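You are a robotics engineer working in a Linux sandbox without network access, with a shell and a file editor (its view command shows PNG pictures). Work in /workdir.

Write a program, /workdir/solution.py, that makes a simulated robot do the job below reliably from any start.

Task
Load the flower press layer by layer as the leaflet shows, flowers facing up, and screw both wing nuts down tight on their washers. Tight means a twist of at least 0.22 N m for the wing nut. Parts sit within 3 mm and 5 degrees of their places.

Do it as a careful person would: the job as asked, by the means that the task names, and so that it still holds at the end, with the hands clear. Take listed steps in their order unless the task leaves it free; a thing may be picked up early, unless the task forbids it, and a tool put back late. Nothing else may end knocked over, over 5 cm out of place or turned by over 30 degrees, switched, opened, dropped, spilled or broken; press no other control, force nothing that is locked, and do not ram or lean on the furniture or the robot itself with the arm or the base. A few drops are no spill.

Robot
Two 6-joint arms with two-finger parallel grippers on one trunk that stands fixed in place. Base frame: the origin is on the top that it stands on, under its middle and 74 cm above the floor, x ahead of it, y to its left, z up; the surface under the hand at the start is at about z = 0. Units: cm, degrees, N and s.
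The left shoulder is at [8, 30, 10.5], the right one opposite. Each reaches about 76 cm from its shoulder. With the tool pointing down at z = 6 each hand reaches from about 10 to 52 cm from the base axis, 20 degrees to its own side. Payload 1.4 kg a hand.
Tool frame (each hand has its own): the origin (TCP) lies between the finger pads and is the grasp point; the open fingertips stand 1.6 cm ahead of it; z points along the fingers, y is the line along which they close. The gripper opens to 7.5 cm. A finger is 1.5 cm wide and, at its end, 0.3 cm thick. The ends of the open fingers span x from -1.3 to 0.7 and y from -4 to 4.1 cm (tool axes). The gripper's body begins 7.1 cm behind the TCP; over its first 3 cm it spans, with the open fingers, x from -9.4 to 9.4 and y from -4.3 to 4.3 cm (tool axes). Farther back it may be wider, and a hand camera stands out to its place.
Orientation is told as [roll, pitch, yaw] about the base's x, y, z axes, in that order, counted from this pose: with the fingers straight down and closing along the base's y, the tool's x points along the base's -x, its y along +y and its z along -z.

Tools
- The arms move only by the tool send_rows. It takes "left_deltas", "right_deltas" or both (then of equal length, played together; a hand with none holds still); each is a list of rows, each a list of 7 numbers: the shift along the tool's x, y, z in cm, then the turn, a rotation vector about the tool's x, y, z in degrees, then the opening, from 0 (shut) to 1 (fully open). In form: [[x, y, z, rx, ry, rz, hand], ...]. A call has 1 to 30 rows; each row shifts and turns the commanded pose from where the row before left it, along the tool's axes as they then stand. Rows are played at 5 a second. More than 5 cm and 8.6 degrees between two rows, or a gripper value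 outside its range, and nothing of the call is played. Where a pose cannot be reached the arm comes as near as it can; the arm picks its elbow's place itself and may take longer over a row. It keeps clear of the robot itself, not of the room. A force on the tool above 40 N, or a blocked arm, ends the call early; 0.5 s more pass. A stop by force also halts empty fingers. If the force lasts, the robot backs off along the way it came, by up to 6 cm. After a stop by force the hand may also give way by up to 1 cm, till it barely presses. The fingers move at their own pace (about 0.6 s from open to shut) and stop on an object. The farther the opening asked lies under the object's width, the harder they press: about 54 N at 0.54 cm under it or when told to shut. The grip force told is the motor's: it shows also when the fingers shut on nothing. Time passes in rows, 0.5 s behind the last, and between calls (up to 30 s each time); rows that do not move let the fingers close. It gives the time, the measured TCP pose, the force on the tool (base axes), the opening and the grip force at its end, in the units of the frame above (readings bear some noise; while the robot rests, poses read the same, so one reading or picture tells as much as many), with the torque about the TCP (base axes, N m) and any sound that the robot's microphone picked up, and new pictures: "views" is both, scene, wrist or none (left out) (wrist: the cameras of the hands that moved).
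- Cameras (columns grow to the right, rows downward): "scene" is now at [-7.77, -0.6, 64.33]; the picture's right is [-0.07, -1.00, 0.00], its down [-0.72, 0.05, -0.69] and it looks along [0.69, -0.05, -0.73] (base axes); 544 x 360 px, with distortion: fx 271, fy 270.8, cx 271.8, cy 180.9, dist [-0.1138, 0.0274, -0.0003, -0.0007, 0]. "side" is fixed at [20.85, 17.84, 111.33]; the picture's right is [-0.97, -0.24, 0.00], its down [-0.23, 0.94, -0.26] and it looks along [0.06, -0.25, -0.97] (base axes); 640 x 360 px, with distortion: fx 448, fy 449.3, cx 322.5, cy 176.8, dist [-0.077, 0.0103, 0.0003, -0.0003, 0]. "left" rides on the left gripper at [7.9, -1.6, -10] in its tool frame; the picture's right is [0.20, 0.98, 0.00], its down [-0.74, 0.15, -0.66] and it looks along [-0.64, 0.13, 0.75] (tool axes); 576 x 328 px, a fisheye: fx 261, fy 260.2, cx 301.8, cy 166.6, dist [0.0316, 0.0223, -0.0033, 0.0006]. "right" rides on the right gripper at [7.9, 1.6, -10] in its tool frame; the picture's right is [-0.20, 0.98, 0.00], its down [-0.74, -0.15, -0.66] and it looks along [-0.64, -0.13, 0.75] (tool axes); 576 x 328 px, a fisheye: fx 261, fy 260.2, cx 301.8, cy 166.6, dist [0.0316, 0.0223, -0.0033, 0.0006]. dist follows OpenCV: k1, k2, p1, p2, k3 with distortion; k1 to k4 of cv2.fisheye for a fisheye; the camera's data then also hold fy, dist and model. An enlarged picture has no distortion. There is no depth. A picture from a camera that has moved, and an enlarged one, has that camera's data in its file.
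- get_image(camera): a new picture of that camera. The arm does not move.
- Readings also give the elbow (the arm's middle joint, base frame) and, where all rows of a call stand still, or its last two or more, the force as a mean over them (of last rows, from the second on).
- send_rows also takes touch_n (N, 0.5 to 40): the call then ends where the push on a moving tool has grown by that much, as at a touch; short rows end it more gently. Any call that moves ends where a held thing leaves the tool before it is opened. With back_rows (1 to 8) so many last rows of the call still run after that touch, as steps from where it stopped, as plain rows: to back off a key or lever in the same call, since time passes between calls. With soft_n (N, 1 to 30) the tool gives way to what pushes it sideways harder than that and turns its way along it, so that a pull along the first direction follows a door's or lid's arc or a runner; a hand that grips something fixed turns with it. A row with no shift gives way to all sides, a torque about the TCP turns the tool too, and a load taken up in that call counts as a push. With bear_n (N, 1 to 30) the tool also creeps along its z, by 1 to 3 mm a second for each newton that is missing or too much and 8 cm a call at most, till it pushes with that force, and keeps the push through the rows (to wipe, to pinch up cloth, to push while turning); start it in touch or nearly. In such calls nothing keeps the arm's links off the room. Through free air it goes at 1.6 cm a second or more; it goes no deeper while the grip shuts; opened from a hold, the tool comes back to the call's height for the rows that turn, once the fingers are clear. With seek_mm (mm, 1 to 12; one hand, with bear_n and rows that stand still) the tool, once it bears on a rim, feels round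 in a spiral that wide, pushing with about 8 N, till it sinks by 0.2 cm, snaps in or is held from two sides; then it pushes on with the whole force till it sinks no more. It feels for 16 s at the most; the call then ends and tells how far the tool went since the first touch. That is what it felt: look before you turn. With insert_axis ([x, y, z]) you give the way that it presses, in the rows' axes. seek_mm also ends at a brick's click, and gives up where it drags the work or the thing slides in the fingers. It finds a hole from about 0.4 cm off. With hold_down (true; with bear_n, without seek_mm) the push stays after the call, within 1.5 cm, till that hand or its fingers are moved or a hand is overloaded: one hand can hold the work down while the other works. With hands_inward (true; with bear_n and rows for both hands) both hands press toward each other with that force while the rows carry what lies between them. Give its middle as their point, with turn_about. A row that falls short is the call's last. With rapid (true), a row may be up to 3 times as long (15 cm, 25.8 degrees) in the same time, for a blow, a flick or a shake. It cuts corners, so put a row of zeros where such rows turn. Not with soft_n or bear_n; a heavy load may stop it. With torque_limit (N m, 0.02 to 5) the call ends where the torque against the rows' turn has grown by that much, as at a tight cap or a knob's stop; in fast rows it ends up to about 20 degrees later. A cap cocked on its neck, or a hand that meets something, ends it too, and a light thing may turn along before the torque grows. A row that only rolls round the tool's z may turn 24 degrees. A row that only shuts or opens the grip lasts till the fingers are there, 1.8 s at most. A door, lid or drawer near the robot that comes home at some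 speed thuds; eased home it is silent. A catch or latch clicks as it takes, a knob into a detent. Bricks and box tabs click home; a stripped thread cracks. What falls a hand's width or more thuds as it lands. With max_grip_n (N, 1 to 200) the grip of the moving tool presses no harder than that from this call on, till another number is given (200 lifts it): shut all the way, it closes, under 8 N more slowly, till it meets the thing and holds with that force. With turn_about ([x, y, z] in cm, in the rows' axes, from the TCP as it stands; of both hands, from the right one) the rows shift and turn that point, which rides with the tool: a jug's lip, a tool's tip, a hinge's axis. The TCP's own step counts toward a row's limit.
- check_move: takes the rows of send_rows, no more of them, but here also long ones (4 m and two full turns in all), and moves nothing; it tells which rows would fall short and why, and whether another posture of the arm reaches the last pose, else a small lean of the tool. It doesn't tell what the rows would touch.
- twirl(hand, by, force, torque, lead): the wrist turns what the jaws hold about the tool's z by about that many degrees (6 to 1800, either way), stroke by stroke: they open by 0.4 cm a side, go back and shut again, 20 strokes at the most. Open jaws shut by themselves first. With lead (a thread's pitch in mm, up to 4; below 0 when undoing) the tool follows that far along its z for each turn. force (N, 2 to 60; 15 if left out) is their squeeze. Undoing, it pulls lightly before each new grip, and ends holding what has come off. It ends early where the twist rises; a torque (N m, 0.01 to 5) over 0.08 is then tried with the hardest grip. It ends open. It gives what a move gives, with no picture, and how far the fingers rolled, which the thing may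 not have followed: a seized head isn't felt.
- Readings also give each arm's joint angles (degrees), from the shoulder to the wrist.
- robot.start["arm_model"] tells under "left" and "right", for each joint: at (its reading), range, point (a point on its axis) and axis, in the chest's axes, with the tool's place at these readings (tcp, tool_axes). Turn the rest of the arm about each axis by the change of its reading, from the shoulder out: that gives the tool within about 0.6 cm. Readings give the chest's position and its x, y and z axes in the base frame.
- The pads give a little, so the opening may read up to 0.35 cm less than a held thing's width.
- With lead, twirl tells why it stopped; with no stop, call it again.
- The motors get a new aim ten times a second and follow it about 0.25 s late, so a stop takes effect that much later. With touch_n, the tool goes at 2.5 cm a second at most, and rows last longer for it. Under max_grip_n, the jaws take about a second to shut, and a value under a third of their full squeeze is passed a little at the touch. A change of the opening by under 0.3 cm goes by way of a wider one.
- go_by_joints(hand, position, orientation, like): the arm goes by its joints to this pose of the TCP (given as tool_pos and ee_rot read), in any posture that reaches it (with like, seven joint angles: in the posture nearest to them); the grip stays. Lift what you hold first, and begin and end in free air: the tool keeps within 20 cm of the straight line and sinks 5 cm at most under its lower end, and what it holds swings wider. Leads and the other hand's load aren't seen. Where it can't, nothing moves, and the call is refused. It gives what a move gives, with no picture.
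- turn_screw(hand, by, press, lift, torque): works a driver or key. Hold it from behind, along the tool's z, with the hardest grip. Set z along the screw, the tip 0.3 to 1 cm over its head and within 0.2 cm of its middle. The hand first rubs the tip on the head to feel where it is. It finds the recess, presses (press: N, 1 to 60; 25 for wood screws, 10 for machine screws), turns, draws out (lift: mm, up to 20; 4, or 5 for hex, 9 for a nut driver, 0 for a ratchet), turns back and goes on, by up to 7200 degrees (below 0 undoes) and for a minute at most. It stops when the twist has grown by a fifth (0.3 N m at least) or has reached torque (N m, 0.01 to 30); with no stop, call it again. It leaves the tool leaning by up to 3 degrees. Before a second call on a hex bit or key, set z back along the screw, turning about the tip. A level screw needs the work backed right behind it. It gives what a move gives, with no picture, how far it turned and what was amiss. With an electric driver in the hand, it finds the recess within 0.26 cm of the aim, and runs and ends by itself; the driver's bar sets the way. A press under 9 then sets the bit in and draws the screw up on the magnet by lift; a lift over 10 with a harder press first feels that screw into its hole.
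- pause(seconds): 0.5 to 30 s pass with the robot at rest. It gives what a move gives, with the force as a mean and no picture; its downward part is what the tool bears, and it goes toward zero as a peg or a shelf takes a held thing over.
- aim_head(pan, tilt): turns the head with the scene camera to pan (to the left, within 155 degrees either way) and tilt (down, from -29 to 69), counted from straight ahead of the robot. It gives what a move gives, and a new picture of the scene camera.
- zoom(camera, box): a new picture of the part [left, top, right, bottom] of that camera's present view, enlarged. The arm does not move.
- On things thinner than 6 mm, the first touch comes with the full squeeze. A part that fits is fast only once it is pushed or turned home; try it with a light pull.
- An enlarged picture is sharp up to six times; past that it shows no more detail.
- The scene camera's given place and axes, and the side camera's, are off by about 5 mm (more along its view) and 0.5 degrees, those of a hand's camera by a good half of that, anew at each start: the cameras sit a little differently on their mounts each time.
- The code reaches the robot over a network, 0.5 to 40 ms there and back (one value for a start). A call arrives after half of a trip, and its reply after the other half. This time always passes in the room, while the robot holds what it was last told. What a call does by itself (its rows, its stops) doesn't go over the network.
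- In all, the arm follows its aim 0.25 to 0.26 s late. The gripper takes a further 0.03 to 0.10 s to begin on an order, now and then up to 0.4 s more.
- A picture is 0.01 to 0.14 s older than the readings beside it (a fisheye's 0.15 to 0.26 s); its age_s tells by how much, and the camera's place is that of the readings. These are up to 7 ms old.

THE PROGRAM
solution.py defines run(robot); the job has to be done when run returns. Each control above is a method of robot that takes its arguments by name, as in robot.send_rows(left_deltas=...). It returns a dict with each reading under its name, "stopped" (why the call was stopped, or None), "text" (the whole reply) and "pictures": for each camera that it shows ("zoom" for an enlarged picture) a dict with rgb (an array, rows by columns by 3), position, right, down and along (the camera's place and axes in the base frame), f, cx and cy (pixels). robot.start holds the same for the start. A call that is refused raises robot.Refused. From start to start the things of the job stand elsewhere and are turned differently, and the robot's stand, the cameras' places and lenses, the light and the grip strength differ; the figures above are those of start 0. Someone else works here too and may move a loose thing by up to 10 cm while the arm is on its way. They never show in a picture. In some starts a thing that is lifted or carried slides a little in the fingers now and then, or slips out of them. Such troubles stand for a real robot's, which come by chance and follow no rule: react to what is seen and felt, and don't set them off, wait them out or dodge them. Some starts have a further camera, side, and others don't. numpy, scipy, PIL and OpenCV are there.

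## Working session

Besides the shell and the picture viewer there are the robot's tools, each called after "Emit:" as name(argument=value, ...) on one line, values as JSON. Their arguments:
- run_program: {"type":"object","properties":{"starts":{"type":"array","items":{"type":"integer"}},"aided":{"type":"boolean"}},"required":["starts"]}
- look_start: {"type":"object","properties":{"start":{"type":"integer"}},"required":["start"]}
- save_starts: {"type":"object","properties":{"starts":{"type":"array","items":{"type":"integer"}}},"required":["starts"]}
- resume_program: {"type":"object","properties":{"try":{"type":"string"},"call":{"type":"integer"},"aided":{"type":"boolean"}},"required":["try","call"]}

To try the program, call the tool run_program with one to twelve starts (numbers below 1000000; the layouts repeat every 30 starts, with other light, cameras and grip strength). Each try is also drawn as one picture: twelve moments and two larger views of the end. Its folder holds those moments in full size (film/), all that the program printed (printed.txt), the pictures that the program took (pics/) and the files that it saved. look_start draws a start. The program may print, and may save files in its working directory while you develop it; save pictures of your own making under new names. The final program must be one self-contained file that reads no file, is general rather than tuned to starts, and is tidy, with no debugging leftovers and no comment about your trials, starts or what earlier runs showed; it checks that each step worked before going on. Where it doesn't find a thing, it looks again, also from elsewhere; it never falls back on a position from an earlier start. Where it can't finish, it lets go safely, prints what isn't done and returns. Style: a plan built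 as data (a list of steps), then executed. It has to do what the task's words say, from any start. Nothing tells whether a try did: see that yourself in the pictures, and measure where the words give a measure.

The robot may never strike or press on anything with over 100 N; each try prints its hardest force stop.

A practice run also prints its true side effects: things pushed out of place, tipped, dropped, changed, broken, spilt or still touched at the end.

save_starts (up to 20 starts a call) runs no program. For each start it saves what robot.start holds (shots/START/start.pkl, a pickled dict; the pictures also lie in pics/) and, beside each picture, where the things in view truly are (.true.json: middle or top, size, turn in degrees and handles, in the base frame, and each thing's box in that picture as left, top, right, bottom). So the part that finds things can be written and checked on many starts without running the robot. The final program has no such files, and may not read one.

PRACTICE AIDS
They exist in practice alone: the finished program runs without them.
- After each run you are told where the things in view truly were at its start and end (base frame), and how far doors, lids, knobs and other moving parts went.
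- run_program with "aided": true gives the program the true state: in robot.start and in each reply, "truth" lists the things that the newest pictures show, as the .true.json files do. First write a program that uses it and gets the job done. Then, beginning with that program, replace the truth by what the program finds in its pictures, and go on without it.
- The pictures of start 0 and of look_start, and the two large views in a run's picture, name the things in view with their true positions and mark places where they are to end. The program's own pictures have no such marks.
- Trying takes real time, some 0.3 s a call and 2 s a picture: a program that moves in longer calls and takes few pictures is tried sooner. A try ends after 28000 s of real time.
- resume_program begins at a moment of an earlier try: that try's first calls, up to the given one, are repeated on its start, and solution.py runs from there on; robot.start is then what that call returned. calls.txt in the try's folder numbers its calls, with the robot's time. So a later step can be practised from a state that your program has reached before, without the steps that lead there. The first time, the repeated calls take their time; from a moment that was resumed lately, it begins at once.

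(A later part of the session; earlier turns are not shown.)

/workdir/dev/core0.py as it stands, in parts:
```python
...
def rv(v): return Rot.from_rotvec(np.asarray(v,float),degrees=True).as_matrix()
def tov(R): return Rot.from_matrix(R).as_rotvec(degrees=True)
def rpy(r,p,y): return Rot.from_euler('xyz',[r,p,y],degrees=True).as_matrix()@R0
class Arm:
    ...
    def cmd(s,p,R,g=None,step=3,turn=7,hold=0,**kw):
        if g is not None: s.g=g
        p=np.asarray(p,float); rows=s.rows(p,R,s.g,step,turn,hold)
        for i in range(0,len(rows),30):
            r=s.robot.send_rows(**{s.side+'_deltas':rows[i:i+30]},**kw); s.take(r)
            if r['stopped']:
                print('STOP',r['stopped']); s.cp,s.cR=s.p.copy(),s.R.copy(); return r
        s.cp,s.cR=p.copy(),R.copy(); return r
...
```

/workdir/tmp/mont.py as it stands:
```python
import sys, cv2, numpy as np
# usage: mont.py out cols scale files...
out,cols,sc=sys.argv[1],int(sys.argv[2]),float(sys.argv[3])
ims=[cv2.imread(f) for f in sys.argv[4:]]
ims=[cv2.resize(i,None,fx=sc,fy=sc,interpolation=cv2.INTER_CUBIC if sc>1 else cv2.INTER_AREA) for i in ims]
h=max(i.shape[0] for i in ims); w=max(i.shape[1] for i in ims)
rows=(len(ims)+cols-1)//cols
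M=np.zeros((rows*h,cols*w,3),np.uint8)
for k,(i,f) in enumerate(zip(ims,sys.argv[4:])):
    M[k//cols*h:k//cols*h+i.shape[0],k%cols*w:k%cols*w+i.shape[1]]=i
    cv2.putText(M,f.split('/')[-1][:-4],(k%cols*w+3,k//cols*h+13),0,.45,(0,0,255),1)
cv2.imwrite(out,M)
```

```bash
cd /workdir; d=$(ls -d runs/* | tail -1); ls $d $d/pics; cat $d/printed.txt
```

```text
runs/004_start0:
calls.txt
film
film.png
log.pkl
pics
printed.txt
solution.py

runs/004_start0/pics:
000_left.json
000_left.png
000_right.json
000_right.png
000_scene.json
000_scene.png
000_side.json
000_side.png
008_right.json
008_right.png
009_zoom.json
009_zoom.png
010_zoom.json
010_zoom.png
011_zoom.json
011_zoom.png
021_right.json
021_right.png
031_right.json
031_right.png
041_right.json
041_right.png
051_right.json
051_right.png
062_right.json
062_right.png
072_right.json
072_right.png
{'stopped': None, 'text': 'right hand would fall short: row 2 (row 2: joint 4 at its end (1 is at the shoulder); short by 95.6 cm and 0.0 degrees; no clear posture reaches the last pose from here)', 'right hand would fall short': 'row 2 (row 2: joint 4 at its end (1 is at the shoulder); short by 95.6 cm and 0.0 degrees; no clear posture reaches the last pose from here)', 'truth': [{'name': 'press card', 'centre': [30.7, 12.5, 2.8], 'size': [17.6, 5.2, 0.4], 'yaw': -90.0, 'tilt': 0, 'foot_top_z': [2.6, 3.0]}, {'name': 'yellow flower sheet', 'centre': [38.9, -38.5, 2.8], 'size': [17.6, 5.2, 0.4], 'yaw': -90.0, 'tilt': 0, 'foot_top_z': [2.6, 3.0]}, {'name': 'white blotter', 'centre': [38.9, 12.5, 2.8], 'size': [17.6, 5.2, 0.4], 'yaw': -90.0, 'tilt': 0, 'foot_top_z': [2.6, 3.0]}, {'name': 'press card', 'centre': [22.5, -38.5, 2.8], 'size': [17.6, 5.2, 0.4], 'yaw': -90.0, 'tilt': 0, 'foot_top_z': [2.6, 3.0]}, {'name': 'blue flower sheet',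 'centre': [22.5, 12.5, 2.8], 'size': [17.6, 5.2, 0.4], 'yaw': -90.0, 'tilt': 0, 'foot_top_z': [2.6, 3.0]}, {'name': 'white blotter', 'centre': [47.1, 12.5, 2.8], 'size': [17.6, 5.2, 0.4], 'yaw': -90.0, 'tilt': 0, 'foot_top_z': [2.6, 3.0]}, {'name': 'press plate', 'centre': [30.7, -38.5, 3.2], 'size': [17.6, 5.2, 1.2], 'yaw': -90.0, 'tilt': 0, 'foot_top_z': [2.6, 3.8]}, {'name': 'press washer', 'centre': [26.5, -10.0, 2.9], 'size': [2.2, 2.2, 0.3], 'yaw': -90.0, 'tilt': 0, 'foot_top_z': [2.7, 3.0]}, {'name': 'press washer', 'centre': [26.5, -16.0, 2.9], 'size': [2.2, 2.2, 0.3], 'yaw': -90.0, 'tilt': 0, 'foot_top_z': [2.7, 3.0]}, {'name': 'wing nut', 'centre': [25.3, -0.6, 2.9], 'size': [4.0, 1.5, 2.2], 'yaw': -54.0, 'tilt': 0, 'foot_top_z': [1.8, 4.0]}, {'name': 'wing nut', 'centre': [23.0, -20.3, 2.9], 'size': [4.0, 1.5, 2.2], 'yaw': 9.0, 'tilt': 0, 'foot_top_z': [1.8, 4.0]}, {'name': 'press base', 'centre': [37.5, -13.0, 5.1], 'size': [17.6, 5.2, 6.7], 'yaw': -90.0, 'tilt': 0, 'foot_top_z': [1.8, 8.5]}, {'name': 'drawing board', 'centre': [34.5, -13.0, 1.5], 'size': [76.0, 33.0, 3.0], 'yaw': -90.0, 'tilt': 0, 'foot_top_z': [0.0, 3.1]}, {'name': 'yellow painting shirt', 'centre': [62.1, -28.9, 3.8], 'corners': [[53.0, -26.4, 5.6], [64.7, -40.3, 1.0], [72.2, -28.5, 0.6], [64.7, -19.8, 2.2]], 'top_z': 11.8, 'own_corners': [[64.4, -25.9, 0.5], [63.4, -31.7, 0.5], [65.3, -38.4, 0.5], [57.8, -23.9, 0.5]], 'lies_open': 0.18, 'neck': [61.7, -32.4, 6.4]}, {'name': 'washing basket', 'centre': [62.7, -30.0, 3.0], 'size': [23.6, 20.4, 6.0], 'yaw': -90.0, 'tilt': 0, 'foot_top_z': [0.0, 6.0]}, {'name': 'flower press leaflet', 'centre': [62.7, 14.3, 13.3], 'size': [42.0, 19.3, 26.5], 'yaw': -88.0, 'tilt': 0, 'foot_top_z': [0.0, 26.5]}]}
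a t=3.2 cmd [ 37.5 -22.   14. ] err [ 0.21  0.09 -0.45] rot [ 0.52  0.99 -2.5 ] q [ 21.   16.3   0.   83.5  81.   89.2 -66.6] F [2.6 1.7 1.7]
clock: 3.2
left_tool_pos: [39.81, 29.3, 11.4]
left_ee_rot: [-0.9, 0.4, 0.3]
left_ft_force: [-0.1, 0.1, 0.4]
left_torque: [0.01, 0.01, -0.01]
left_finger_gap: 7.5
left_gripper_force: 0.0
left_joint angles: [0.6, 25.0, 0.0, 76.5, 78.8, 89.1, 0.9]
left_elbow: [19.19, 29.9, 34.39]
right_tool_pos: [37.71, -21.91, 13.55]
right_ee_rot: [1.0, -0.5, 87.5]
right_ft_force: [2.6, 1.7, 1.7]
right_torque: [0.02, 0.02, -0.04]
right_finger_gap: 7.5
right_gripper_force: 0.0
right_joint angles: [21.0, 16.3, 0.0, 83.5, 81.0, 89.2, -66.6]
right_elbow: [14.8, -26.59, 35.8]
right joints allow a turn about the tool's z of: [200.0, -40.0]
chest position: [-0.02, 0.01, 10.52]
chest axes: [[1.0, 0.0, 0.0], [0.0, 1.0, 0.0], [0.0, 0.0, 1.0]]
head pan, tilt: [-4.1, 46.5]
b t=4.5 cmd [ 37.5 -13.   12. ] err [-0.44 -0.2   0.1 ] rot [0.29 1.   1.3 ] q [ 34.   23.7   0.   76.8  80.2  89.2 -57.3] F [-2.8 -1.9 -0.8]
rest t=5.2 cmd [ 37.5 -13.   12. ] err [-0.46 -0.18  0.11] rot [0.29 0.9  0.7 ] q [ 34.1  23.7   0.   76.7  80.2  89.3 -56.7] F [-2.3 -1.9 -1.2]
rest t=6.0 cmd [ 37.5 -13.   12. ] err [-0.46 -0.18  0.12] rot [0.29 0.9  0.7 ] q [ 34.1  23.7   0.   76.7  80.2  89.3 -56.7] F [-2.7 -2.5 -1.4]
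rest t=6.7 cmd [ 37.5 -13.   12. ] err [-0.45 -0.17  0.12] rot [0.29 0.9  0.7 ] q [ 34.1  23.7   0.   76.7  80.2  89.3 -56.7] F [-2.4 -2.4 -0.7]
{'stopped': None, 'text': 'taken', 'taken': ''}
0 1 moved [0.11 0.03 0.12] err [-0.44 -0.14  0.24] rot [0.5 0.6 0.7] [ 34.1  23.7   0.   76.4  80.2  89.3 -56.7]
0 1 moved [0.15 0.07 0.05] err [-0.39 -0.07  0.29] rot [0.6 0.5 0.6] [ 34.   23.9   0.   76.   80.2  89.3 -56.7]
0 1 moved [0.01 0.   0.01] err [-0.48 -0.07  0.3 ] rot [0.6 0.5 0.6] [ 34.   23.9   0.   75.9  80.2  89.3 -56.7]
0 1 moved [ 0.12  0.01 -0.1 ] err [-0.46 -0.06  0.2 ] rot [0.5 0.5 0.5] [ 33.9  24.2   0.   75.6  80.2  89.3 -56.7]
0 1 moved [0.09 0.04 0.02] err [-0.47 -0.02  0.22] rot [0.6 0.4 0.5] [ 33.9  24.4   0.   75.4  80.2  89.3 -56.7]
0 1 moved [0.01 0.   0.  ] err [-0.56 -0.02  0.22] rot [0.6 0.4 0.5] [ 33.9  24.4   0.   75.4  80.2  89.3 -56.7]
0 1 moved [0.17 0.09 0.  ] err [-0.49  0.07  0.22] rot [0.7 0.3 0.5] [ 33.8  24.8   0.   74.8  80.2  89.3 -56.7]
0 1 moved [ 0.16  0.1  -0.02] err [-0.43  0.17  0.2 ] rot [0.7 0.2 0.5] [ 33.8  25.1   0.   74.4  80.3  89.3 -56.7]
0 -1 moved [-0.01  0.02  0.  ] err [-0.34  0.19  0.2 ] rot [0.7 0.2 0.5] [ 33.8  25.1   0.   74.4  80.2  89.3 -56.7]
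0 -1 moved [ 0.01 -0.02  0.  ] err [-0.23  0.17  0.2 ] rot [0.7 0.2 0.5] [ 33.8  25.1   0.   74.4  80.2  89.3 -56.7]
0 -1 moved [-0.02  0.03  0.  ] err [-0.15  0.2   0.2 ] rot [0.8 0.1 0.5] [ 33.9  25.    0.   74.5  80.2  89.3 -56.7]
0 -1 moved [0. 0. 0.] err [-0.05  0.2   0.2 ] rot [0.8 0.2 0.5] [ 33.9  25.    0.   74.5  80.2  89.3 -56.7]
0 -1 moved [-0.02  0.03 -0.01] err [0.03 0.23 0.19] rot [0.8 0.1 0.6] [ 33.9  25.    0.   74.5  80.2  89.3 -56.6]
0 -1 moved [-0.02  0.   -0.01] err [0.11 0.23 0.18] rot [0.7 0.2 0.6] [ 34.   25.    0.   74.5  80.2  89.3 -56.6]
0 -1 moved [-0.07  0.02  0.  ] err [0.14 0.25 0.18] rot [0.7 0.2 0.7] [ 34.   25.    0.   74.7  80.2  89.3 -56.6]
0 -1 moved [-0.09 -0.06 -0.1 ] err [0.15 0.19 0.08] rot [0.6 0.4 0.7] [ 34.   25.    0.   74.9  80.2  89.3 -56.6]
1 1 moved [-0.09 -0.04 -0.12] err [ 0.06  0.05 -0.04] rot [0.4 0.7 0.6] [ 34.1  24.9   0.   75.2  80.2  89.3 -56.6]
1 1 moved [-0.01  0.01  0.  ] err [ 0.05 -0.04 -0.04] rot [0.4 0.7 0.6] [ 34.1  25.    0.   75.2  80.2  89.3 -56.5]
1 1 moved [-0.02  0.01  0.  ] err [ 0.03 -0.13 -0.04] rot [0.4 0.7 0.5] [ 34.1  25.    0.   75.2  80.2  89.3 -56.4]
1 1 moved [-0.1   0.14  0.01] err [-0.07 -0.09 -0.03] rot [0.4 0.7 0.5] [ 34.4  25.    0.   75.2  80.2  89.3 -56.1]
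1 1 moved [-0.01  0.01  0.  ] err [-0.08 -0.18 -0.03] rot [0.4 0.7 0.4] [ 34.4  25.    0.   75.2  80.2  89.3 -56. ]
1 1 moved [-0.01  0.02  0.  ] err [-0.09 -0.26 -0.03] rot [0.4 0.7 0.4] [ 34.4  25.    0.   75.2  80.2  89.3 -56. ]
1 1 moved [-0.05  0.11  0.  ] err [-0.14 -0.25 -0.03] rot [0.4 0.7 0.4] [ 34.6  25.    0.   75.1  80.2  89.3 -55.8]
1 1 moved [-0.02  0.03  0.  ] err [-0.16 -0.32 -0.03] rot [0.4 0.7 0.4] [ 34.6  25.    0.   75.1  80.2  89.3 -55.8]
1 -1 moved [-0.01  0.02  0.01] err [-0.17 -0.2  -0.02] rot [0.4 0.7 0.4] [ 34.7  25.    0.   75.1  80.2  89.3 -55.7]
1 -1 moved [0.01 0.   0.  ] err [-0.16 -0.1  -0.02] rot [0.4 0.6 0.4] [ 34.7  25.    0.   75.1  80.2  89.3 -55.7]
1 -1 moved [ 0.03 -0.02 -0.01] err [-0.13 -0.02 -0.03] rot [0.4 0.6 0.4] [ 34.7  25.    0.   75.1  80.2  89.3 -55.7]
1 -1 moved [ 0.02 -0.04  0.  ] err [-0.11  0.04 -0.03] rot [0.4 0.6 0.4] [ 34.6  25.    0.   75.1  80.2  89.3 -55.8]
1 -1 moved [-0.01 -0.01  0.02] err [-0.12  0.13 -0.01] rot [0.4 0.6 0.3] [ 34.6  25.    0.   75.1  80.2  89.3 -55.8]
1 -1 moved [ 0.03 -0.05  0.  ] err [-0.09  0.18 -0.01] rot [0.4 0.6 0.2] [ 34.5  25.    0.   75.1  80.2  89.3 -55.8]
1 -1 moved [ 0.03 -0.03  0.  ] err [-0.06  0.25 -0.01] rot [0.4 0.6 0.2] [ 34.4  25.    0.   75.1  80.2  89.3 -55.8]
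1 -1 moved [ 0.01 -0.02  0.  ] err [-0.05  0.33 -0.01] rot [0.4 0.6 0.1] [ 34.4  25.    0.   75.1  80.2  89.3 -55.8]
2 1 moved [ 0.   -0.01  0.  ] err [-0.05  0.32 -0.11] rot [0.4 0.6 0.1] [ 34.3  25.    0.   75.1  80.2  89.3 -55.8]
2 1 moved [0. 0. 0.] err [-0.05  0.32 -0.21] rot [0.4 0.6 0.1] [ 34.3  25.    0.   75.1  80.2  89.3 -55.8]
2 1 moved [-0.01  0.    0.01] err [-0.06  0.32 -0.3 ] rot [0.4 0.6 0.1] [ 34.4  25.    0.   75.1  80.2  89.3 -55.8]
2 1 moved [-0.01 -0.01  0.01] err [-0.07  0.31 -0.39] rot [0.4 0.6 0.1] [ 34.3  25.    0.   75.1  80.2  89.3 -55.8]
2 1 moved [ 0.   -0.01  0.  ] err [-0.07  0.3  -0.49] rot [0.4 0.7 0.1] [ 34.3  25.    0.   75.1  80.3  89.3 -55.8]
2 1 moved [-0.06 -0.05  0.01] err [-0.13  0.25 -0.58] rot [0.3 0.7 0.1] [ 34.3  25.    0.   75.1  80.4  89.3 -55.8]
2 1 moved [-0.05 -0.06  0.01] err [-0.18  0.19 -0.67] rot [0.2 0.9 0.1] [ 34.3  25.    0.   75.1  80.6  89.3 -55.8]
2 1 moved [-0.04 -0.04  0.02] err [-0.22  0.15 -0.75] rot [0.1 1.  0.1] [ 34.3  25.    0.   75.1  80.8  89.3 -55.8]
2 -1 moved [0.01 0.   0.01] err [-0.21  0.15 -0.64] rot [0.1 1.  0.1] [ 34.3  25.    0.   75.   80.8  89.3 -55.8]
2 -1 moved [0.   0.02 0.01] err [-0.21  0.17 -0.53] rot [0.1 1.  0.1] [ 34.3  25.    0.   75.   80.8  89.3 -55.8]
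2 -1 moved [0.03 0.   0.  ] err [-0.18  0.17 -0.43] rot [0.1 1.  0.1] [ 34.3  25.    0.   75.   80.7  89.3 -55.8]
2 -1 moved [0.01 0.   0.  ] err [-0.17  0.17 -0.33] rot [0.2 0.9 0.1] [ 34.3  25.    0.   75.   80.7  89.3 -55.8]
2 -1 moved [-0.02  0.02 -0.01] err [-0.19  0.19 -0.24] rot [0.2 0.9 0.1] [ 34.3  25.    0.   75.   80.7  89.3 -55.8]
2 -1 moved [-0.01  0.01  0.  ] err [-0.2   0.2  -0.14] rot [0.2 0.9 0.1] [ 34.3  24.9   0.   75.   80.7  89.3 -55.8]
2 -1 moved [ 0.    0.   -0.01] err [-0.2   0.2  -0.05] rot [0.2 0.9 0.1] [ 34.3  24.9   0.   75.1  80.7  89.3 -55.8]
2 -1 moved [0.02 0.01 0.  ] err [-0.18  0.21  0.05] rot [0.2 0.8 0.1] [ 34.3  24.9   0.   75.1  80.6  89.4 -55.8]
```

```bash
cd /workdir; P=runs/004_start0/pics; python3 tmp/mont.py tmp/a.png 2 1.4 $P/008_right.png $P/009_zoom.png $P/010_zoom.png $P/011_zoom.png; cat $P/009_zoom.json
```

```text
{"position": [35.75, -20.99, 22.14], "right": [-0.9813, 0.1916, 0.0169], "down": [0.1551, 0.7366, 0.6583], "along": [0.1137, 0.6486, -0.7526], "f": 655.6, "cx": 307.0, "cy": 612.1, "age_s": 0.201}
```

View /workdir/tmp/a.png

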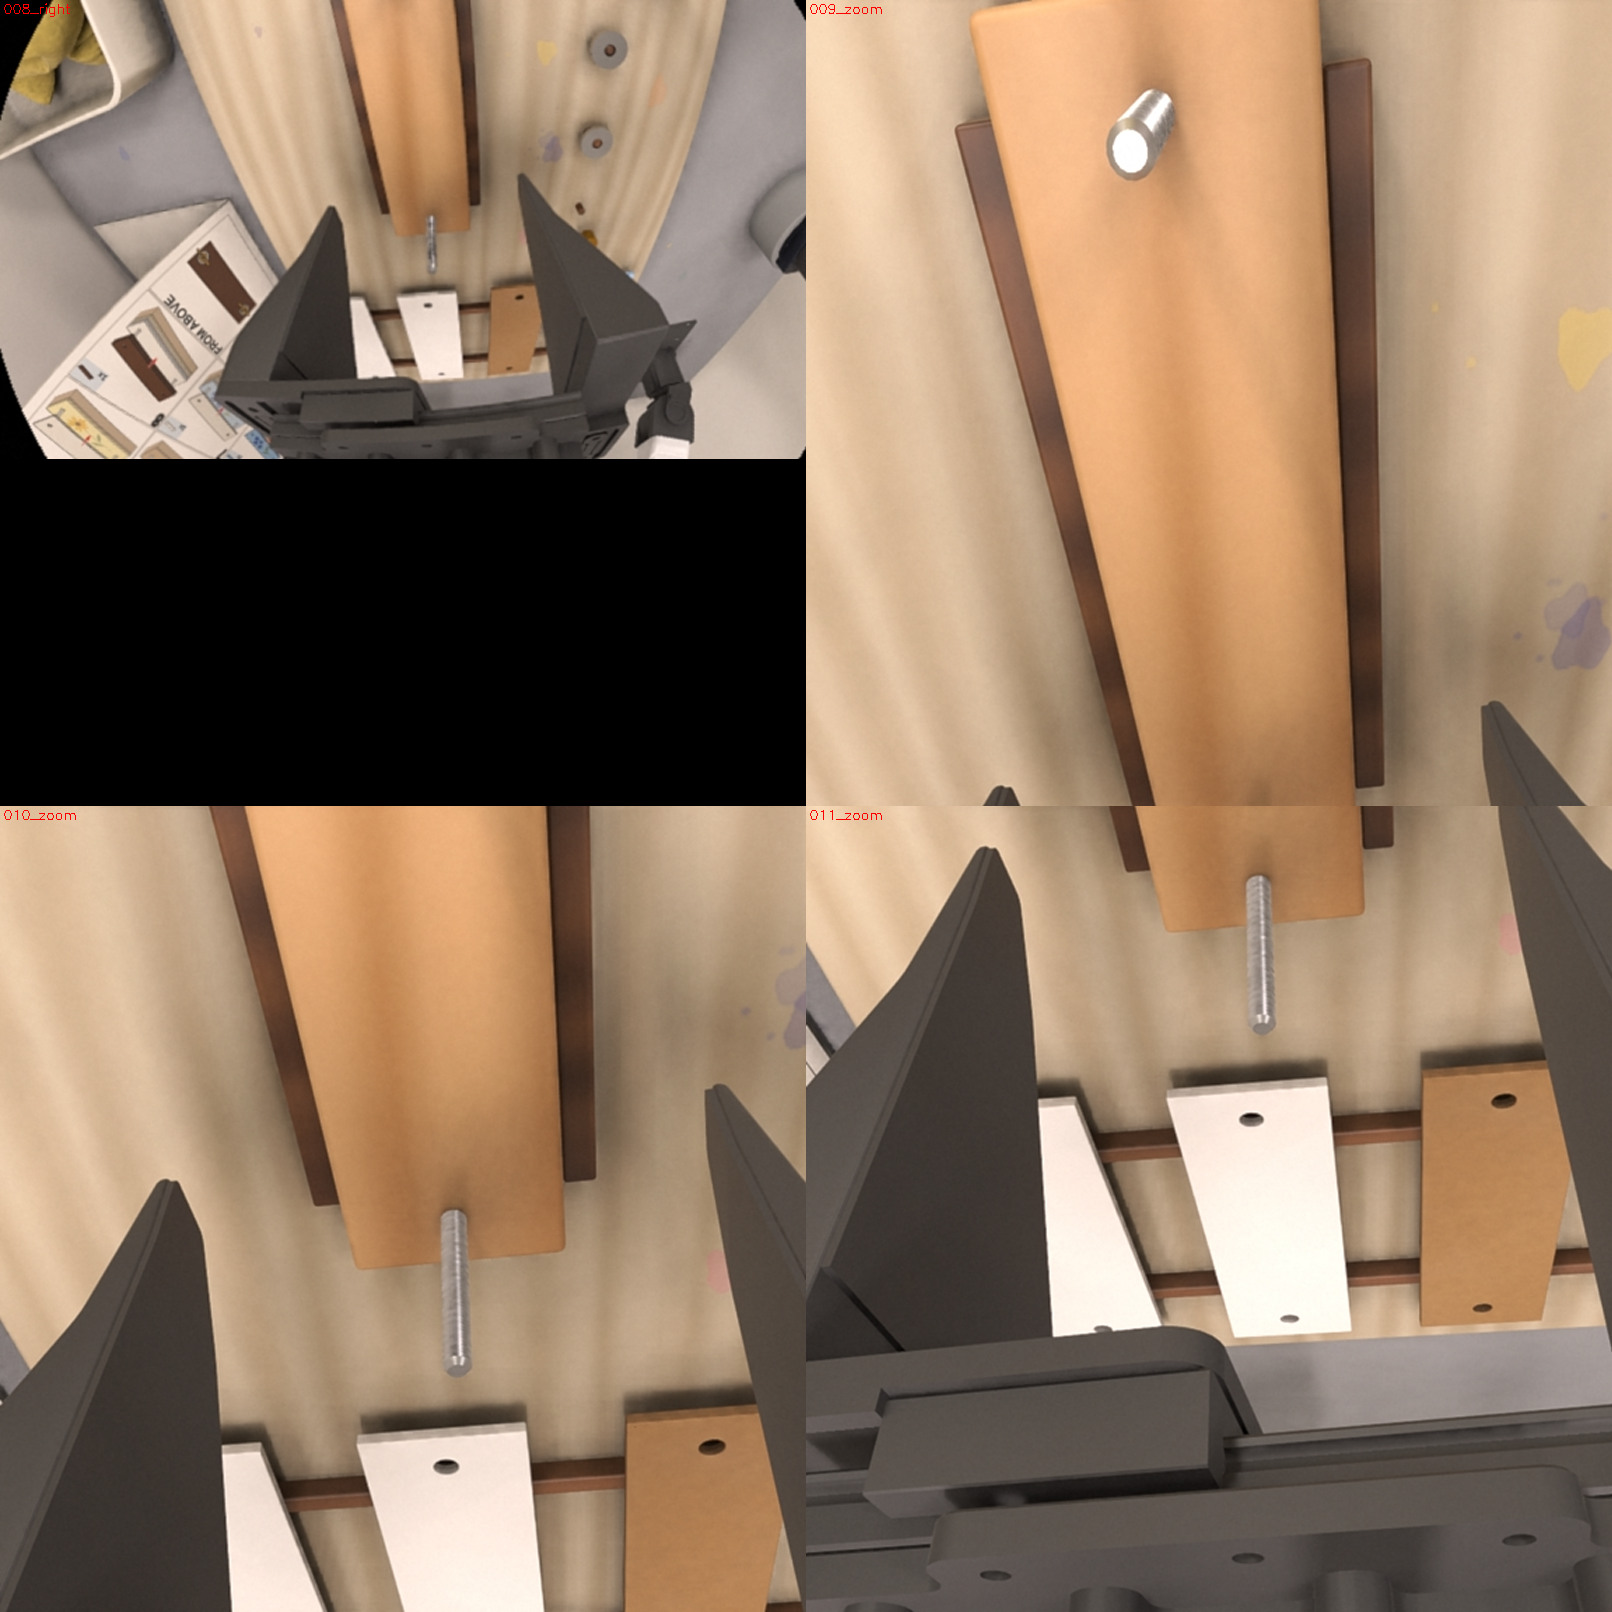

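```bash
cd /workdir; cat >> dev/core0.py <<'E'
class Kin:
    USED=[0,1,3,4,5,6]
    def __init__(s,model,chest):
        u=s.USED; s.q0=np.array(model['at'])[u]; s.lim=np.array(model['range'])[u]
        s.pt=np.array(model['point'])[u]+chest; a=np.array(model['axis'])[u]; s.ax=a/np.linalg.norm(a,axis=1)[:,None]
        s.p0=np.array(model['tcp'])+chest; U,_,V=np.linalg.svd(np.array(model['tool_axes']).T); s.Rt=U@V
    def fk(s,q,jac=False):
        R=np.eye(3); t=np.zeros(3); A=[];P=[]
        for a,c,d in zip(s.ax,s.pt,np.radians(q-s.q0)):
            A.append(R@a); P.append(R@c+t)
            Q=cv2.Rodrigues(a*d)[0]; t=R@(c-Q@c)+t; R=R@Q
        p=R@s.p0+t
        if not jac: return p,R@s.Rt
        A=np.array(A); J=np.vstack([np.radians(np.cross(A,p-np.array(P))).T,A.T])
        return p,R@s.Rt,J
    def ik(s,p,R,q=None,clip=True):
        q=s.q0.copy() if q is None else np.array(q,float)
        for i in range(60):
            p1,R1,J=s.fk(q,True); e=np.r_[p-p1,tov(R@R1.T)]
            if np.abs(e).max()<1e-4: break
            d=np.linalg.solve(J.T@J+1e-4*np.eye(6),J.T@e); q=q+d*min(1,15/np.abs(d).max())
            if clip: q=np.clip(q,s.lim[:,0],s.lim[:,1])
        return q,np.abs(e).max()
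E
cat > tmp/k1.py <<'E'
exec(open('dev/core0.py').read())
d=pickle.load(open('shots/0/start.pkl','rb'))
K={h:Kin(d['arm_model'][h],np.array(d['chest position'])) for h in('left','right')}
log=pickle.load(open('runs/004_start0/log.pkl','rb'))
for t,r,p,_ in log:
    if t=='zoom': continue
    q=np.array(r['right_joint angles'])[Kin.USED]; p1,R1=K['right'].fk(q)
    print(p1-r['right_tool_pos'],tov(R1@rpy(*r['right_ee_rot']).T), K['right'].ik(np.array(r['right_tool_pos']),rpy(*r['right_ee_rot']),q)[0]-q)
print('left lean')
for by in (7,-3,-8,-13):
  for lean in (0,10,20,30):
    for z in (11,):
        R=rv([-lean,0,0])@rpy(0,0,-90)
        q,e=K['left'].ik(np.array([37.5,by,z]),R); print(by,lean,z,q,round(e,2))
for P in ([47.1,12.5,4],[47.1,12.5,9],[47.1,32.5,9],[22.5,32.5,4],[17.5,17.5,4],[22.5,22.5,4],[22.5,22.5,12]):
  for lean in (0,20):
    R=rv([-lean,0,0])@rpy(0,0,-90)
    q,e=K['left'].ik(np.array(P),R); print(P,lean,q,round(e,2))
print('right near')
for P in ([13,-16,2],[13,-9,2],[11,-2,2],[18,-15,4],[26.5,-10,4]):
  for yaw in (0,45,90,135,180):
    q,e=K['right'].ik(np.array(P),rpy(0,0,yaw)); print(P,yaw,q,round(e,2))
E
python3 tmp/k1.py
```

```text
[-0.04 -0.    0.  ] [-0.05 -0.01  0.1 ] [-0.06  0.08 -0.12  0.01 -0.05  0.04]
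[-0.03 -0.01  0.02] [-0.01  0.02  0.01] [-0.02  0.04 -0.02 -0.05  0.   -0.01]
[-0.01 -0.   -0.  ] [-0.08  0.07 -0.1 ] [-0.01 -0.1   0.13 -0.12 -0.02 -0.1 ]
[-0.   -0.01  0.03] [ 0.01 -0.05  0.  ] [-0.01  0.06 -0.03  0.01 -0.03 -0.01]
[-0.05  0.03  0.01] [0.01 0.05 0.1 ] [-0.08  0.04 -0.04 -0.03  0.03  0.02]
[-0.06  0.02 -0.02] [-0.03  0.14  0.  ] [-0.05 -0.04 -0.01 -0.09  0.05 -0.05]
[-0.02 -0.02  0.03] [-0.05  0.04  0.  ] [ 0.   -0.    0.06 -0.12 -0.02  0.01]
left lean
7 0 11 [ 41.    33.78  64.16  82.06  90.   -49.  ] 0.0
7 10 11 [ 37.8   26.83  73.72  73.28  82.11 -51.78] 0.0
7 20 11 [ 34.23  20.92  82.41  65.11  73.57 -54.09] 0.0
7 30 11 [ 30.41  16.02  90.47  57.23  64.45 -55.88] 0.0
-3 0 11 [ 49.88  62.35  12.52  88.    90.   -40.14] 9.14
-3 10 11 [ 47.54  47.88  39.19  85.52  83.26 -42.02] 0.0
-3 20 11 [ 44.93  36.54  59.11  69.94  75.98 -43.29] 0.0
-3 30 11 [ 42.11  28.55  73.43  56.86  68.23 -43.77] 0.0
-8 0 11 [ 53.37  64.49  11.57  88.    90.01 -36.67] 11.82
-8 10 11 [ 51.38  60.    17.    84.67  83.78 -38.19] 11.55
-8 20 11 [ 49.14  50.05  35.74  78.82  77.07 -39.1 ] 0.0
-8 30 11 [ 46.74  37.54  59.48  60.18  69.96 -39.18] 0.0
-13 0 11 [ 56.2   66.58  10.87  88.    89.92 -33.33] 11.7
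-13 10 11 [ 54.66  62.01  17.    81.87  84.23 -34.89] 10.18
-13 20 11 [ 52.76  59.25  20.86  81.04  78.05 -35.53] 2.71
-13 30 11 [ 50.69  51.32  35.55  69.06  71.53 -35.34] 0.0
[47.1, 12.5, 4] 0 [ 28.04  47.21  57.53  75.26  90.   -61.96] 0.0
[47.1, 12.5, 4] 20 [ 21.2   37.57  72.99  61.95  71.4  -67.57] 0.0
[47.1, 12.5, 9] 0 [ 28.04  48.93  43.04  88.    90.   -61.96] 0.03
[47.1, 12.5, 9] 20 [ 21.2   37.29  62.07  73.14  71.4  -67.57] 0.0
[47.1, 32.5, 9] 0 [  2.65  31.88  71.69  76.43  90.   -87.35] 0.0
[47.1, 32.5, 9] 20 [ -5.62  32.99  68.83  80.22  70.1  -95.98] 0.0
[22.5, 32.5, 4] 0 [  6.58 -21.26 141.36  59.9   90.   -83.42] 0.0
[22.5, 32.5, 4] 20 [ -13.77  -18.98  138.82   65.11   70.6  -104.61] 0.0
[17.5, 17.5, 4] 0 [ 55.72 -11.67 134.76  56.92  90.   -34.28] 0.0
[17.5, 17.5, 4] 20 [ 43.54 -28.33 144.57  49.68  75.64 -44.68] 0.0
[22.5, 22.5, 4] 0 [ 35.77 -11.9  134.93  56.97  90.   -54.23] 0.0
[22.5, 22.5, 4] 20 [ 19.81 -21.52 140.47  54.02  71.23 -69.03] 0.0
[22.5, 22.5, 12] 0 [ 35.77 -15.05 118.79  76.27  90.   -54.23] 0.0
[22.5, 22.5, 12] 20 [ 19.81 -23.45 123.28  73.14  71.23 -69.03] 0.0
right near
[13, -16, 2] 0 [ 50.77 -15.68 142.57  53.1   90.    50.77] 0.0
[13, -16, 2] 45 [ 59.35 -11.15 139.25  51.9   90.    14.35] 0.0
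[13, -16, 2] 90 [ 69.09 -11.62 139.61  52.    90.   -20.9 ] 0.0
[13, -16, 2] 135 [ 77.11 -17.01 143.48  53.52  90.   -57.89] 0.0
[13, -16, 2] 180 [ 65.4  -57.41 158.25  79.08  89.99 118.  ] 127.41
[13, -9, 2] 0 [ 61.44  -1.87 131.18  50.68  90.    61.45] 0.0
[13, -9, 2] 45 [ 67.19   2.99 126.26  50.74  90.    22.2 ] 0.0
[13, -9, 2] 90 [ 74.53   3.41 125.82  50.77  90.   -15.46] 0.0
[13, -9, 2] 135 [ 80.77  -0.73 130.07  50.66  90.   -54.22] 0.0
[13, -9, 2] 180 [ 73.97 -36.6  153.38  63.12  90.   118.  ] 135.97
[11, -2, 2] 0 [ 71.39  10.02 118.31  51.66  90.    71.4 ] 0.0
[11, -2, 2] 45 [ 75.34  15.31 111.69  52.99  90.    30.35] 0.0
[11, -2, 2] 90 [ 81.18  16.58 110.03  53.39  90.    -8.81] 0.0
[11, -2, 2] 135 [ 86.48  13.32 114.25  52.43  90.   -48.52] 0.0
[11, -2, 2] 180 [ 82.41 -19.71 145.2   54.36  90.02 118.  ] 144.41
[18, -15, 4] 0 [ 42.39  -7.52 131.37  56.14  90.    42.39] 0.0
[18, -15, 4] 45 [ 50.1   -4.43 128.64  55.78  90.     5.1 ] 0.0
[18, -15, 4] 90 [ 58.19  -6.19 130.22  55.96  90.   -31.8 ] 0.0
[18, -15, 4] 135 [ 63.78 -12.36 135.28  57.07  90.   -71.22] 0.0
[18, -15, 4] 180 [ 51.69 -42.07 150.59  71.45  89.99 118.  ] 113.69
[26.5, -10, 4] 0 [ 38.73  13.33 109.35  57.31  90.    38.74] 0.0
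[26.5, -10, 4] 45 [ 44.34  15.6  106.46  57.94  90.    -0.65] 0.0
[26.5, -10, 4] 90 [ 49.92  13.18 109.54  57.27  90.   -40.08] 0.0
[26.5, -10, 4] 135 [ 52.99   7.07 116.85  56.08  90.   -82.01] 0.0
[26.5, -10, 4] 180 [ 44.05 -14.25 136.69  57.54  90.   118.  ] 106.06
```

```bash
cd /workdir; cat > dev/e2.py <<'E'
def proj(p,X):
    d=np.array(X,float)-p['position']; x=d@p['right']/(d@p['along']); y=d@p['down']/(d@p['along'])
    r2=x*x+y*y; k=1+p['dist'][0]*r2+p['dist'][1]*r2*r2
    return p['cx']+p['f']*x*k,p['cy']+p['fy']*y*k
def run(robot):
    T=robot.start['truth']; c=np.array([t for t in T if t['name']=='press base'][0]['centre']); c[2]=0
    A=Arm(robot,'right'); B=Arm(robot,'left'); log=[]
    def snap(a,tag):
        r=robot.get_image(camera=a.side); log.append((tag,a.side,{k:v for k,v in a.r.items() if k not in('pictures','truth')},r['pictures'][a.side],(a.cp,a.cR)))
    def z(cam,X,w,p):
        u,v=proj(p,X)
        try: r=robot.zoom(camera=cam,box=[int(u-w),int(v-w*.62),int(u+w),int(v+w*.62)])
        except robot.Refused as e: print(e); return
        log.append(('zoom',cam,None,r['pictures']['zoom'],None))
    A.cmd([25,-55,22],rpy(0,0,0)); B.cmd([30,36,25],rpy(0,0,0))
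    r=robot.aim_head(pan=-4,tilt=55); p=r['pictures']['scene']; log.append(('full','scene',None,p,None))
    for X in ([0,0,4],[-11,0,2],[-11,25.5,3],[5,25.5,3],[-11,-25.5,3],[1,-25.5,3]): z('scene',c+X,48,p)
    p=robot.get_image(camera='side')['pictures']['side']; log.append(('full','side',None,p,None))
    for X in ([0,0,4],[-11,0,2],[-11,25.5,3],[5,25.5,3],[-8,-25.5,3]): z('side',c+X,60,p)
    rng=np.random.default_rng(0)
    for a,s in ((A,-1),(B,1)):
        poses=[([-6,s*24,14],0,90),([0,s*24,9],15,90),([-15,s*24,10],15,90),([-11,s*12,12],0,90),([-11,s*3,8],0,90),([-11,s*6,8],0,45),([-6,s*8,10],0,0),([-15,s*8,10],0,0),([-20,s*8,10],0,90),([-22,s*12,7],0,110),([-3,s*8,13],15,90),([0,s*6,12],15,90),([0,s*7,12],0,45),([0,s*7,12],0,0),([0,s*7,12],0,120)]
        for X,lean,yaw in poses:
            R=rv([-s*lean,0,0])@rpy(0,0,-s*yaw)
            a.cmd(c+X,R,hold=2); snap(a,'pose')
        P=c+[-2,s*6,12]; R=rv([-s*15,0,0])@rpy(0,0,-s*90)
        for d in ([2,0,0],[-2,0,0],[0,2,0],[0,-2,0],[0,0,2],[0,0,-1.5]):
            a.cmd(P+d,R); a.cmd(P,R,step=1,hold=2); snap(a,'hyst')
        a.cmd([25,s*36,22],rpy(0,0,0))
    pickle.dump(log,open('log.pkl','wb'))
E
cat dev/core0.py dev/e2.py > solution.py
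```

```text
(no output)
```

Emit:
run_program(starts=[1,5,6], aided=true)

```text
start 1: the program ran to its end; ended at 104 s after 113 calls; force stops 1, the hardest at 40 N; side effects: press base tipped; picture: runs/005_start1/film.png
truly, at the start (base frame, cm): press card middle [30.7, 22.5, 2.8], turned -90.0 degrees; yellow flower sheet middle [38.9, -28.5, 2.8], turned -90.0 degrees; white blotter middle [38.9, 22.5, 2.8], turned -90.0 degrees; press card middle [22.5, -28.5, 2.8], turned -90.0 degrees; blue flower sheet middle [22.5, 22.5, 2.8], turned -90.0 degrees; white blotter middle [47.1, 22.5, 2.8], turned -90.0 degrees; press plate middle [30.7, -28.5, 3.2], turned -90.0 degrees; press washer middle [26.5, 0.0, 2.9], turned -90.0 degrees; press washer middle [26.5, -6.0, 2.9], turned -90.0 degrees; wing nut middle [22.8, 5.5, 2.9], turned 138.0 degrees; wing nut middle [15.5, -16.1, 0.7], turned -9.0 degrees; flower press leaflet middle [63.0, 27.0, 13.3], turned -90.0 degrees; yellow painting shirt middle [62.1, -18.9, 3.8], its own corners (two of the hem, then the upper outer ends) [[64.4, -15.9, 0.5], [63.4, -21.7, 0.5], [65.3, -28.4, 0.5], [57.8, -13.9, 0.5]], the middle of its top edge [61.7, -22.4, 6.4], 18% lying open; washing basket middle [62.7, -20.0, 3.0], turned -90.0 degrees; press base middle [37.5, -3.0, 5.1], turned -90.0 degrees; drawing board middle [34.5, -3.0, 1.5], turned -90.0 degrees
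truly, at the end (base frame, cm): press card middle [30.7, 22.5, 2.8], turned -90.0 degrees; yellow flower sheet middle [38.9, -28.5, 2.8], turned -90.0 degrees; white blotter middle [38.6, 23.0, 2.8], turned -93.0 degrees; press card middle [22.5, -28.5, 2.8], turned -90.0 degrees; blue flower sheet middle [22.5, 22.5, 2.8], turned -90.0 degrees; white blotter middle [47.7, 22.6, 2.8], turned -84.0 degrees; press plate middle [30.7, -28.5, 3.2], turned -90.0 degrees; press washer middle [26.4, 0.0, 2.9], turned -84.0 degrees; press washer middle [26.5, -6.0, 2.9], turned -90.0 degrees; wing nut middle [22.7, 5.5, 2.9], turned 135.0 degrees; wing nut middle [15.5, -16.1, 0.7], turned -9.0 degrees; yellow painting shirt middle [62.1, -18.9, 3.8], its own corners (two of the hem, then the upper outer ends) [[64.4, -15.9, 0.5], [63.4, -21.7, 0.5], [65.3, -28.4, 0.5], [57.8, -13.9, 0.5]], the middle of its top edge [61.7, -22.4, 6.4], 18% lying open; washing basket middle [62.7, -20.0, 3.0], turned -90.0 degrees; press base middle [46.4, -3.0, 4.4], turned -78.0 degrees; drawing board middle [34.5, -3.0, 1.5], turned -90.0 degrees; washing basket middle [62.7, -49.0, 3.0], turned -90.0 degrees
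STOP stopped in row 5 (left hand): the force on the tool passed its limit at 40 N (the readings are from after the stop); the commanded pose is now the measured one

start 5: the program ran to its end; ended at 106 s after 113 calls; force stops 2, the hardest at 42 N; side effects: none; picture: runs/005_start5/film.png
truly, at the start (base frame, cm): press card middle [30.7, 22.5, 2.8], turned -90.0 degrees; yellow flower sheet middle [38.9, -28.5, 2.8], turned -90.0 degrees; white blotter middle [38.9, 22.5, 2.8], turned -90.0 degrees; press card middle [22.5, -28.5, 2.8], turned -90.0 degrees; blue flower sheet middle [22.5, 22.5, 2.8], turned -90.0 degrees; white blotter middle [47.1, 22.5, 2.8], turned -90.0 degrees; press plate middle [30.7, -28.5, 3.2], turned -90.0 degrees; press washer middle [26.5, 0.0, 2.9], turned -90.0 degrees; press washer middle [26.5, -6.0, 2.9], turned -90.0 degrees; wing nut middle [22.9, 6.4, 2.9], turned 24.0 degrees; wing nut middle [21.0, -8.1, 2.9], turned -61.0 degrees; flower press leaflet middle [63.0, 27.0, 13.3], turned -90.0 degrees; yellow painting shirt middle [62.1, -18.9, 3.8], its own corners (two of the hem, then the upper outer ends) [[64.4, -15.9, 0.5], [63.4, -21.7, 0.5], [65.3, -28.4, 0.5], [57.8, -13.9, 0.5]], the middle of its top edge [61.7, -22.4, 6.4], 18% lying open; washing basket middle [62.7, -20.0, 3.0], turned -90.0 degrees; press base middle [37.5, -3.0, 5.1], turned -90.0 degrees; drawing board middle [34.5, -3.0, 1.5], turned -90.0 degrees
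truly, at the end (base frame, cm): press card middle [30.0, 22.3, 2.8], turned -114.0 degrees; yellow flower sheet middle [38.9, -28.5, 2.8], turned -90.0 degrees; white blotter middle [35.7, 19.4, 3.0], turned -95.0 degrees; press card middle [22.5, -28.5, 2.8], turned -90.0 degrees; blue flower sheet middle [22.1, 22.5, 2.8], turned -95.0 degrees; white blotter middle [47.7, 22.7, 2.8], turned -85.0 degrees; press plate middle [30.7, -28.5, 3.2], turned -90.0 degrees; press washer middle [26.5, 0.0, 2.9], turned -90.0 degrees; press washer middle [26.5, -6.0, 2.9], turned -90.0 degrees; wing nut middle [22.9, 6.4, 2.9], turned 24.0 degrees; wing nut middle [21.0, -8.1, 2.9], turned -61.0 degrees; press base middle [37.5, -3.0, 5.1], turned -90.0 degrees; drawing board middle [34.5, -3.0, 1.5], turned -90.0 degrees; flower press leaflet middle [63.0, 27.0, 13.3], turned -90.0 degrees; yellow painting shirt middle [62.1, -18.9, 3.8], its own corners (two of the hem, then the upper outer ends) [[64.4, -15.9, 0.5], [63.4, -21.7, 0.5], [65.3, -28.4, 0.5], [57.8, -13.9, 0.5]], the middle of its top edge [61.7, -22.4, 6.4], 18% lying open; washing basket middle [62.7, -20.0, 3.0], turned -90.0 degrees
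STOP stopped in row 3 (right hand): the force on the tool passed its limit at 40 N (the readings are from after the stop); the commanded pose is now the measured one
STOP stopped in row 6 (left hand): the force on the tool passed its limit at 42 N (the readings are from after the stop); the commanded pose is now the measured one

start 6: the program ran to its end; ended at 75 s after 113 calls; force stops 2, the hardest at 40 N; side effects: press base tipped; picture: runs/005_start6/film.png
truly, at the start (base frame, cm): press card middle [30.7, 22.5, 2.8], turned -90.0 degrees; yellow flower sheet middle [38.9, -28.5, 2.8], turned -90.0 degrees; white blotter middle [38.9, 22.5, 2.8], turned -90.0 degrees; press card middle [22.5, -28.5, 2.8], turned -90.0 degrees; blue flower sheet middle [22.5, 22.5, 2.8], turned -90.0 degrees; white blotter middle [47.1, 22.5, 2.8], turned -90.0 degrees; press plate middle [30.7, -28.5, 3.2], turned -90.0 degrees; press washer middle [26.5, 0.0, 2.9], turned -90.0 degrees; press washer middle [26.5, -6.0, 2.9], turned -90.0 degrees; wing nut middle [20.5, 7.0, 2.9], turned 102.0 degrees; wing nut middle [25.3, -16.2, 2.9], turned 130.0 degrees; flower press leaflet middle [63.0, 27.0, 13.3], turned -90.0 degrees; yellow painting shirt middle [62.1, -18.9, 3.8], its own corners (two of the hem, then the upper outer ends) [[64.4, -15.9, 0.5], [63.4, -21.7, 0.5], [65.3, -28.4, 0.5], [57.8, -13.9, 0.5]], the middle of its top edge [61.7, -22.4, 6.4], 18% lying open; washing basket middle [62.7, -20.0, 3.0], turned -90.0 degrees; press base middle [37.5, -3.0, 5.1], turned -90.0 degrees; drawing board middle [34.5, -3.0, 1.5], turned -90.0 degrees
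truly, at the end (base frame, cm): press card middle [15.5, 23.0, 1.8], turned -61.0 degrees; yellow flower sheet middle [38.9, -28.2, 2.8], turned -90.0 degrees; white blotter middle [36.8, 25.9, 2.8], turned -93.0 degrees; press card middle [22.5, -28.2, 2.8], turned -90.0 degrees; blue flower sheet middle [15.3, 24.4, 0.2], turned -90.0 degrees; white blotter middle [47.0, 22.8, 2.8], turned -90.0 degrees; press plate middle [30.7, -28.2, 3.2], turned -90.0 degrees; press washer middle [26.5, 0.2, 2.9], turned -90.0 degrees; press washer middle [26.5, -5.8, 2.9], turned -90.0 degrees; wing nut middle [20.5, 7.2, 2.9], turned 102.0 degrees; wing nut middle [25.3, -15.9, 2.9], turned 130.0 degrees; press base middle [34.5, -3.1, 3.9], turned -82.0 degrees; drawing board middle [34.5, -2.7, 1.5], turned -90.0 degrees; flower press leaflet middle [63.0, 27.0, 13.3], turned -90.0 degrees; yellow painting shirt middle [62.1, -18.9, 3.8], its own corners (two of the hem, then the upper outer ends) [[64.4, -15.9, 0.5], [63.4, -21.7, 0.5], [65.3, -28.4, 0.5], [57.8, -13.9, 0.5]], the middle of its top edge [61.7, -22.4, 6.4], 18% lying open; washing basket middle [62.7, -20.0, 3.0], turned -90.0 degrees
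STOP stopped in row 4 (right hand): the force on the tool passed its limit at 40 N (the readings are from after the stop); the commanded pose is now the measured one
STOP stopped in row 3 (right hand): the arm was blocked; the commanded pose is now the measured one
STOP stopped in row 4 (left hand): the force on the tool passed its limit at 40 N (the readings are from after the stop); the commanded pose is now the measured one
```

```bash
cd /workdir; ls runs; df -h . | tail -1
```

```text
003_start0
004_start0
005_start1
005_start5
005_start6
/dev/vda        252G  1.7G   80G   2% /
```

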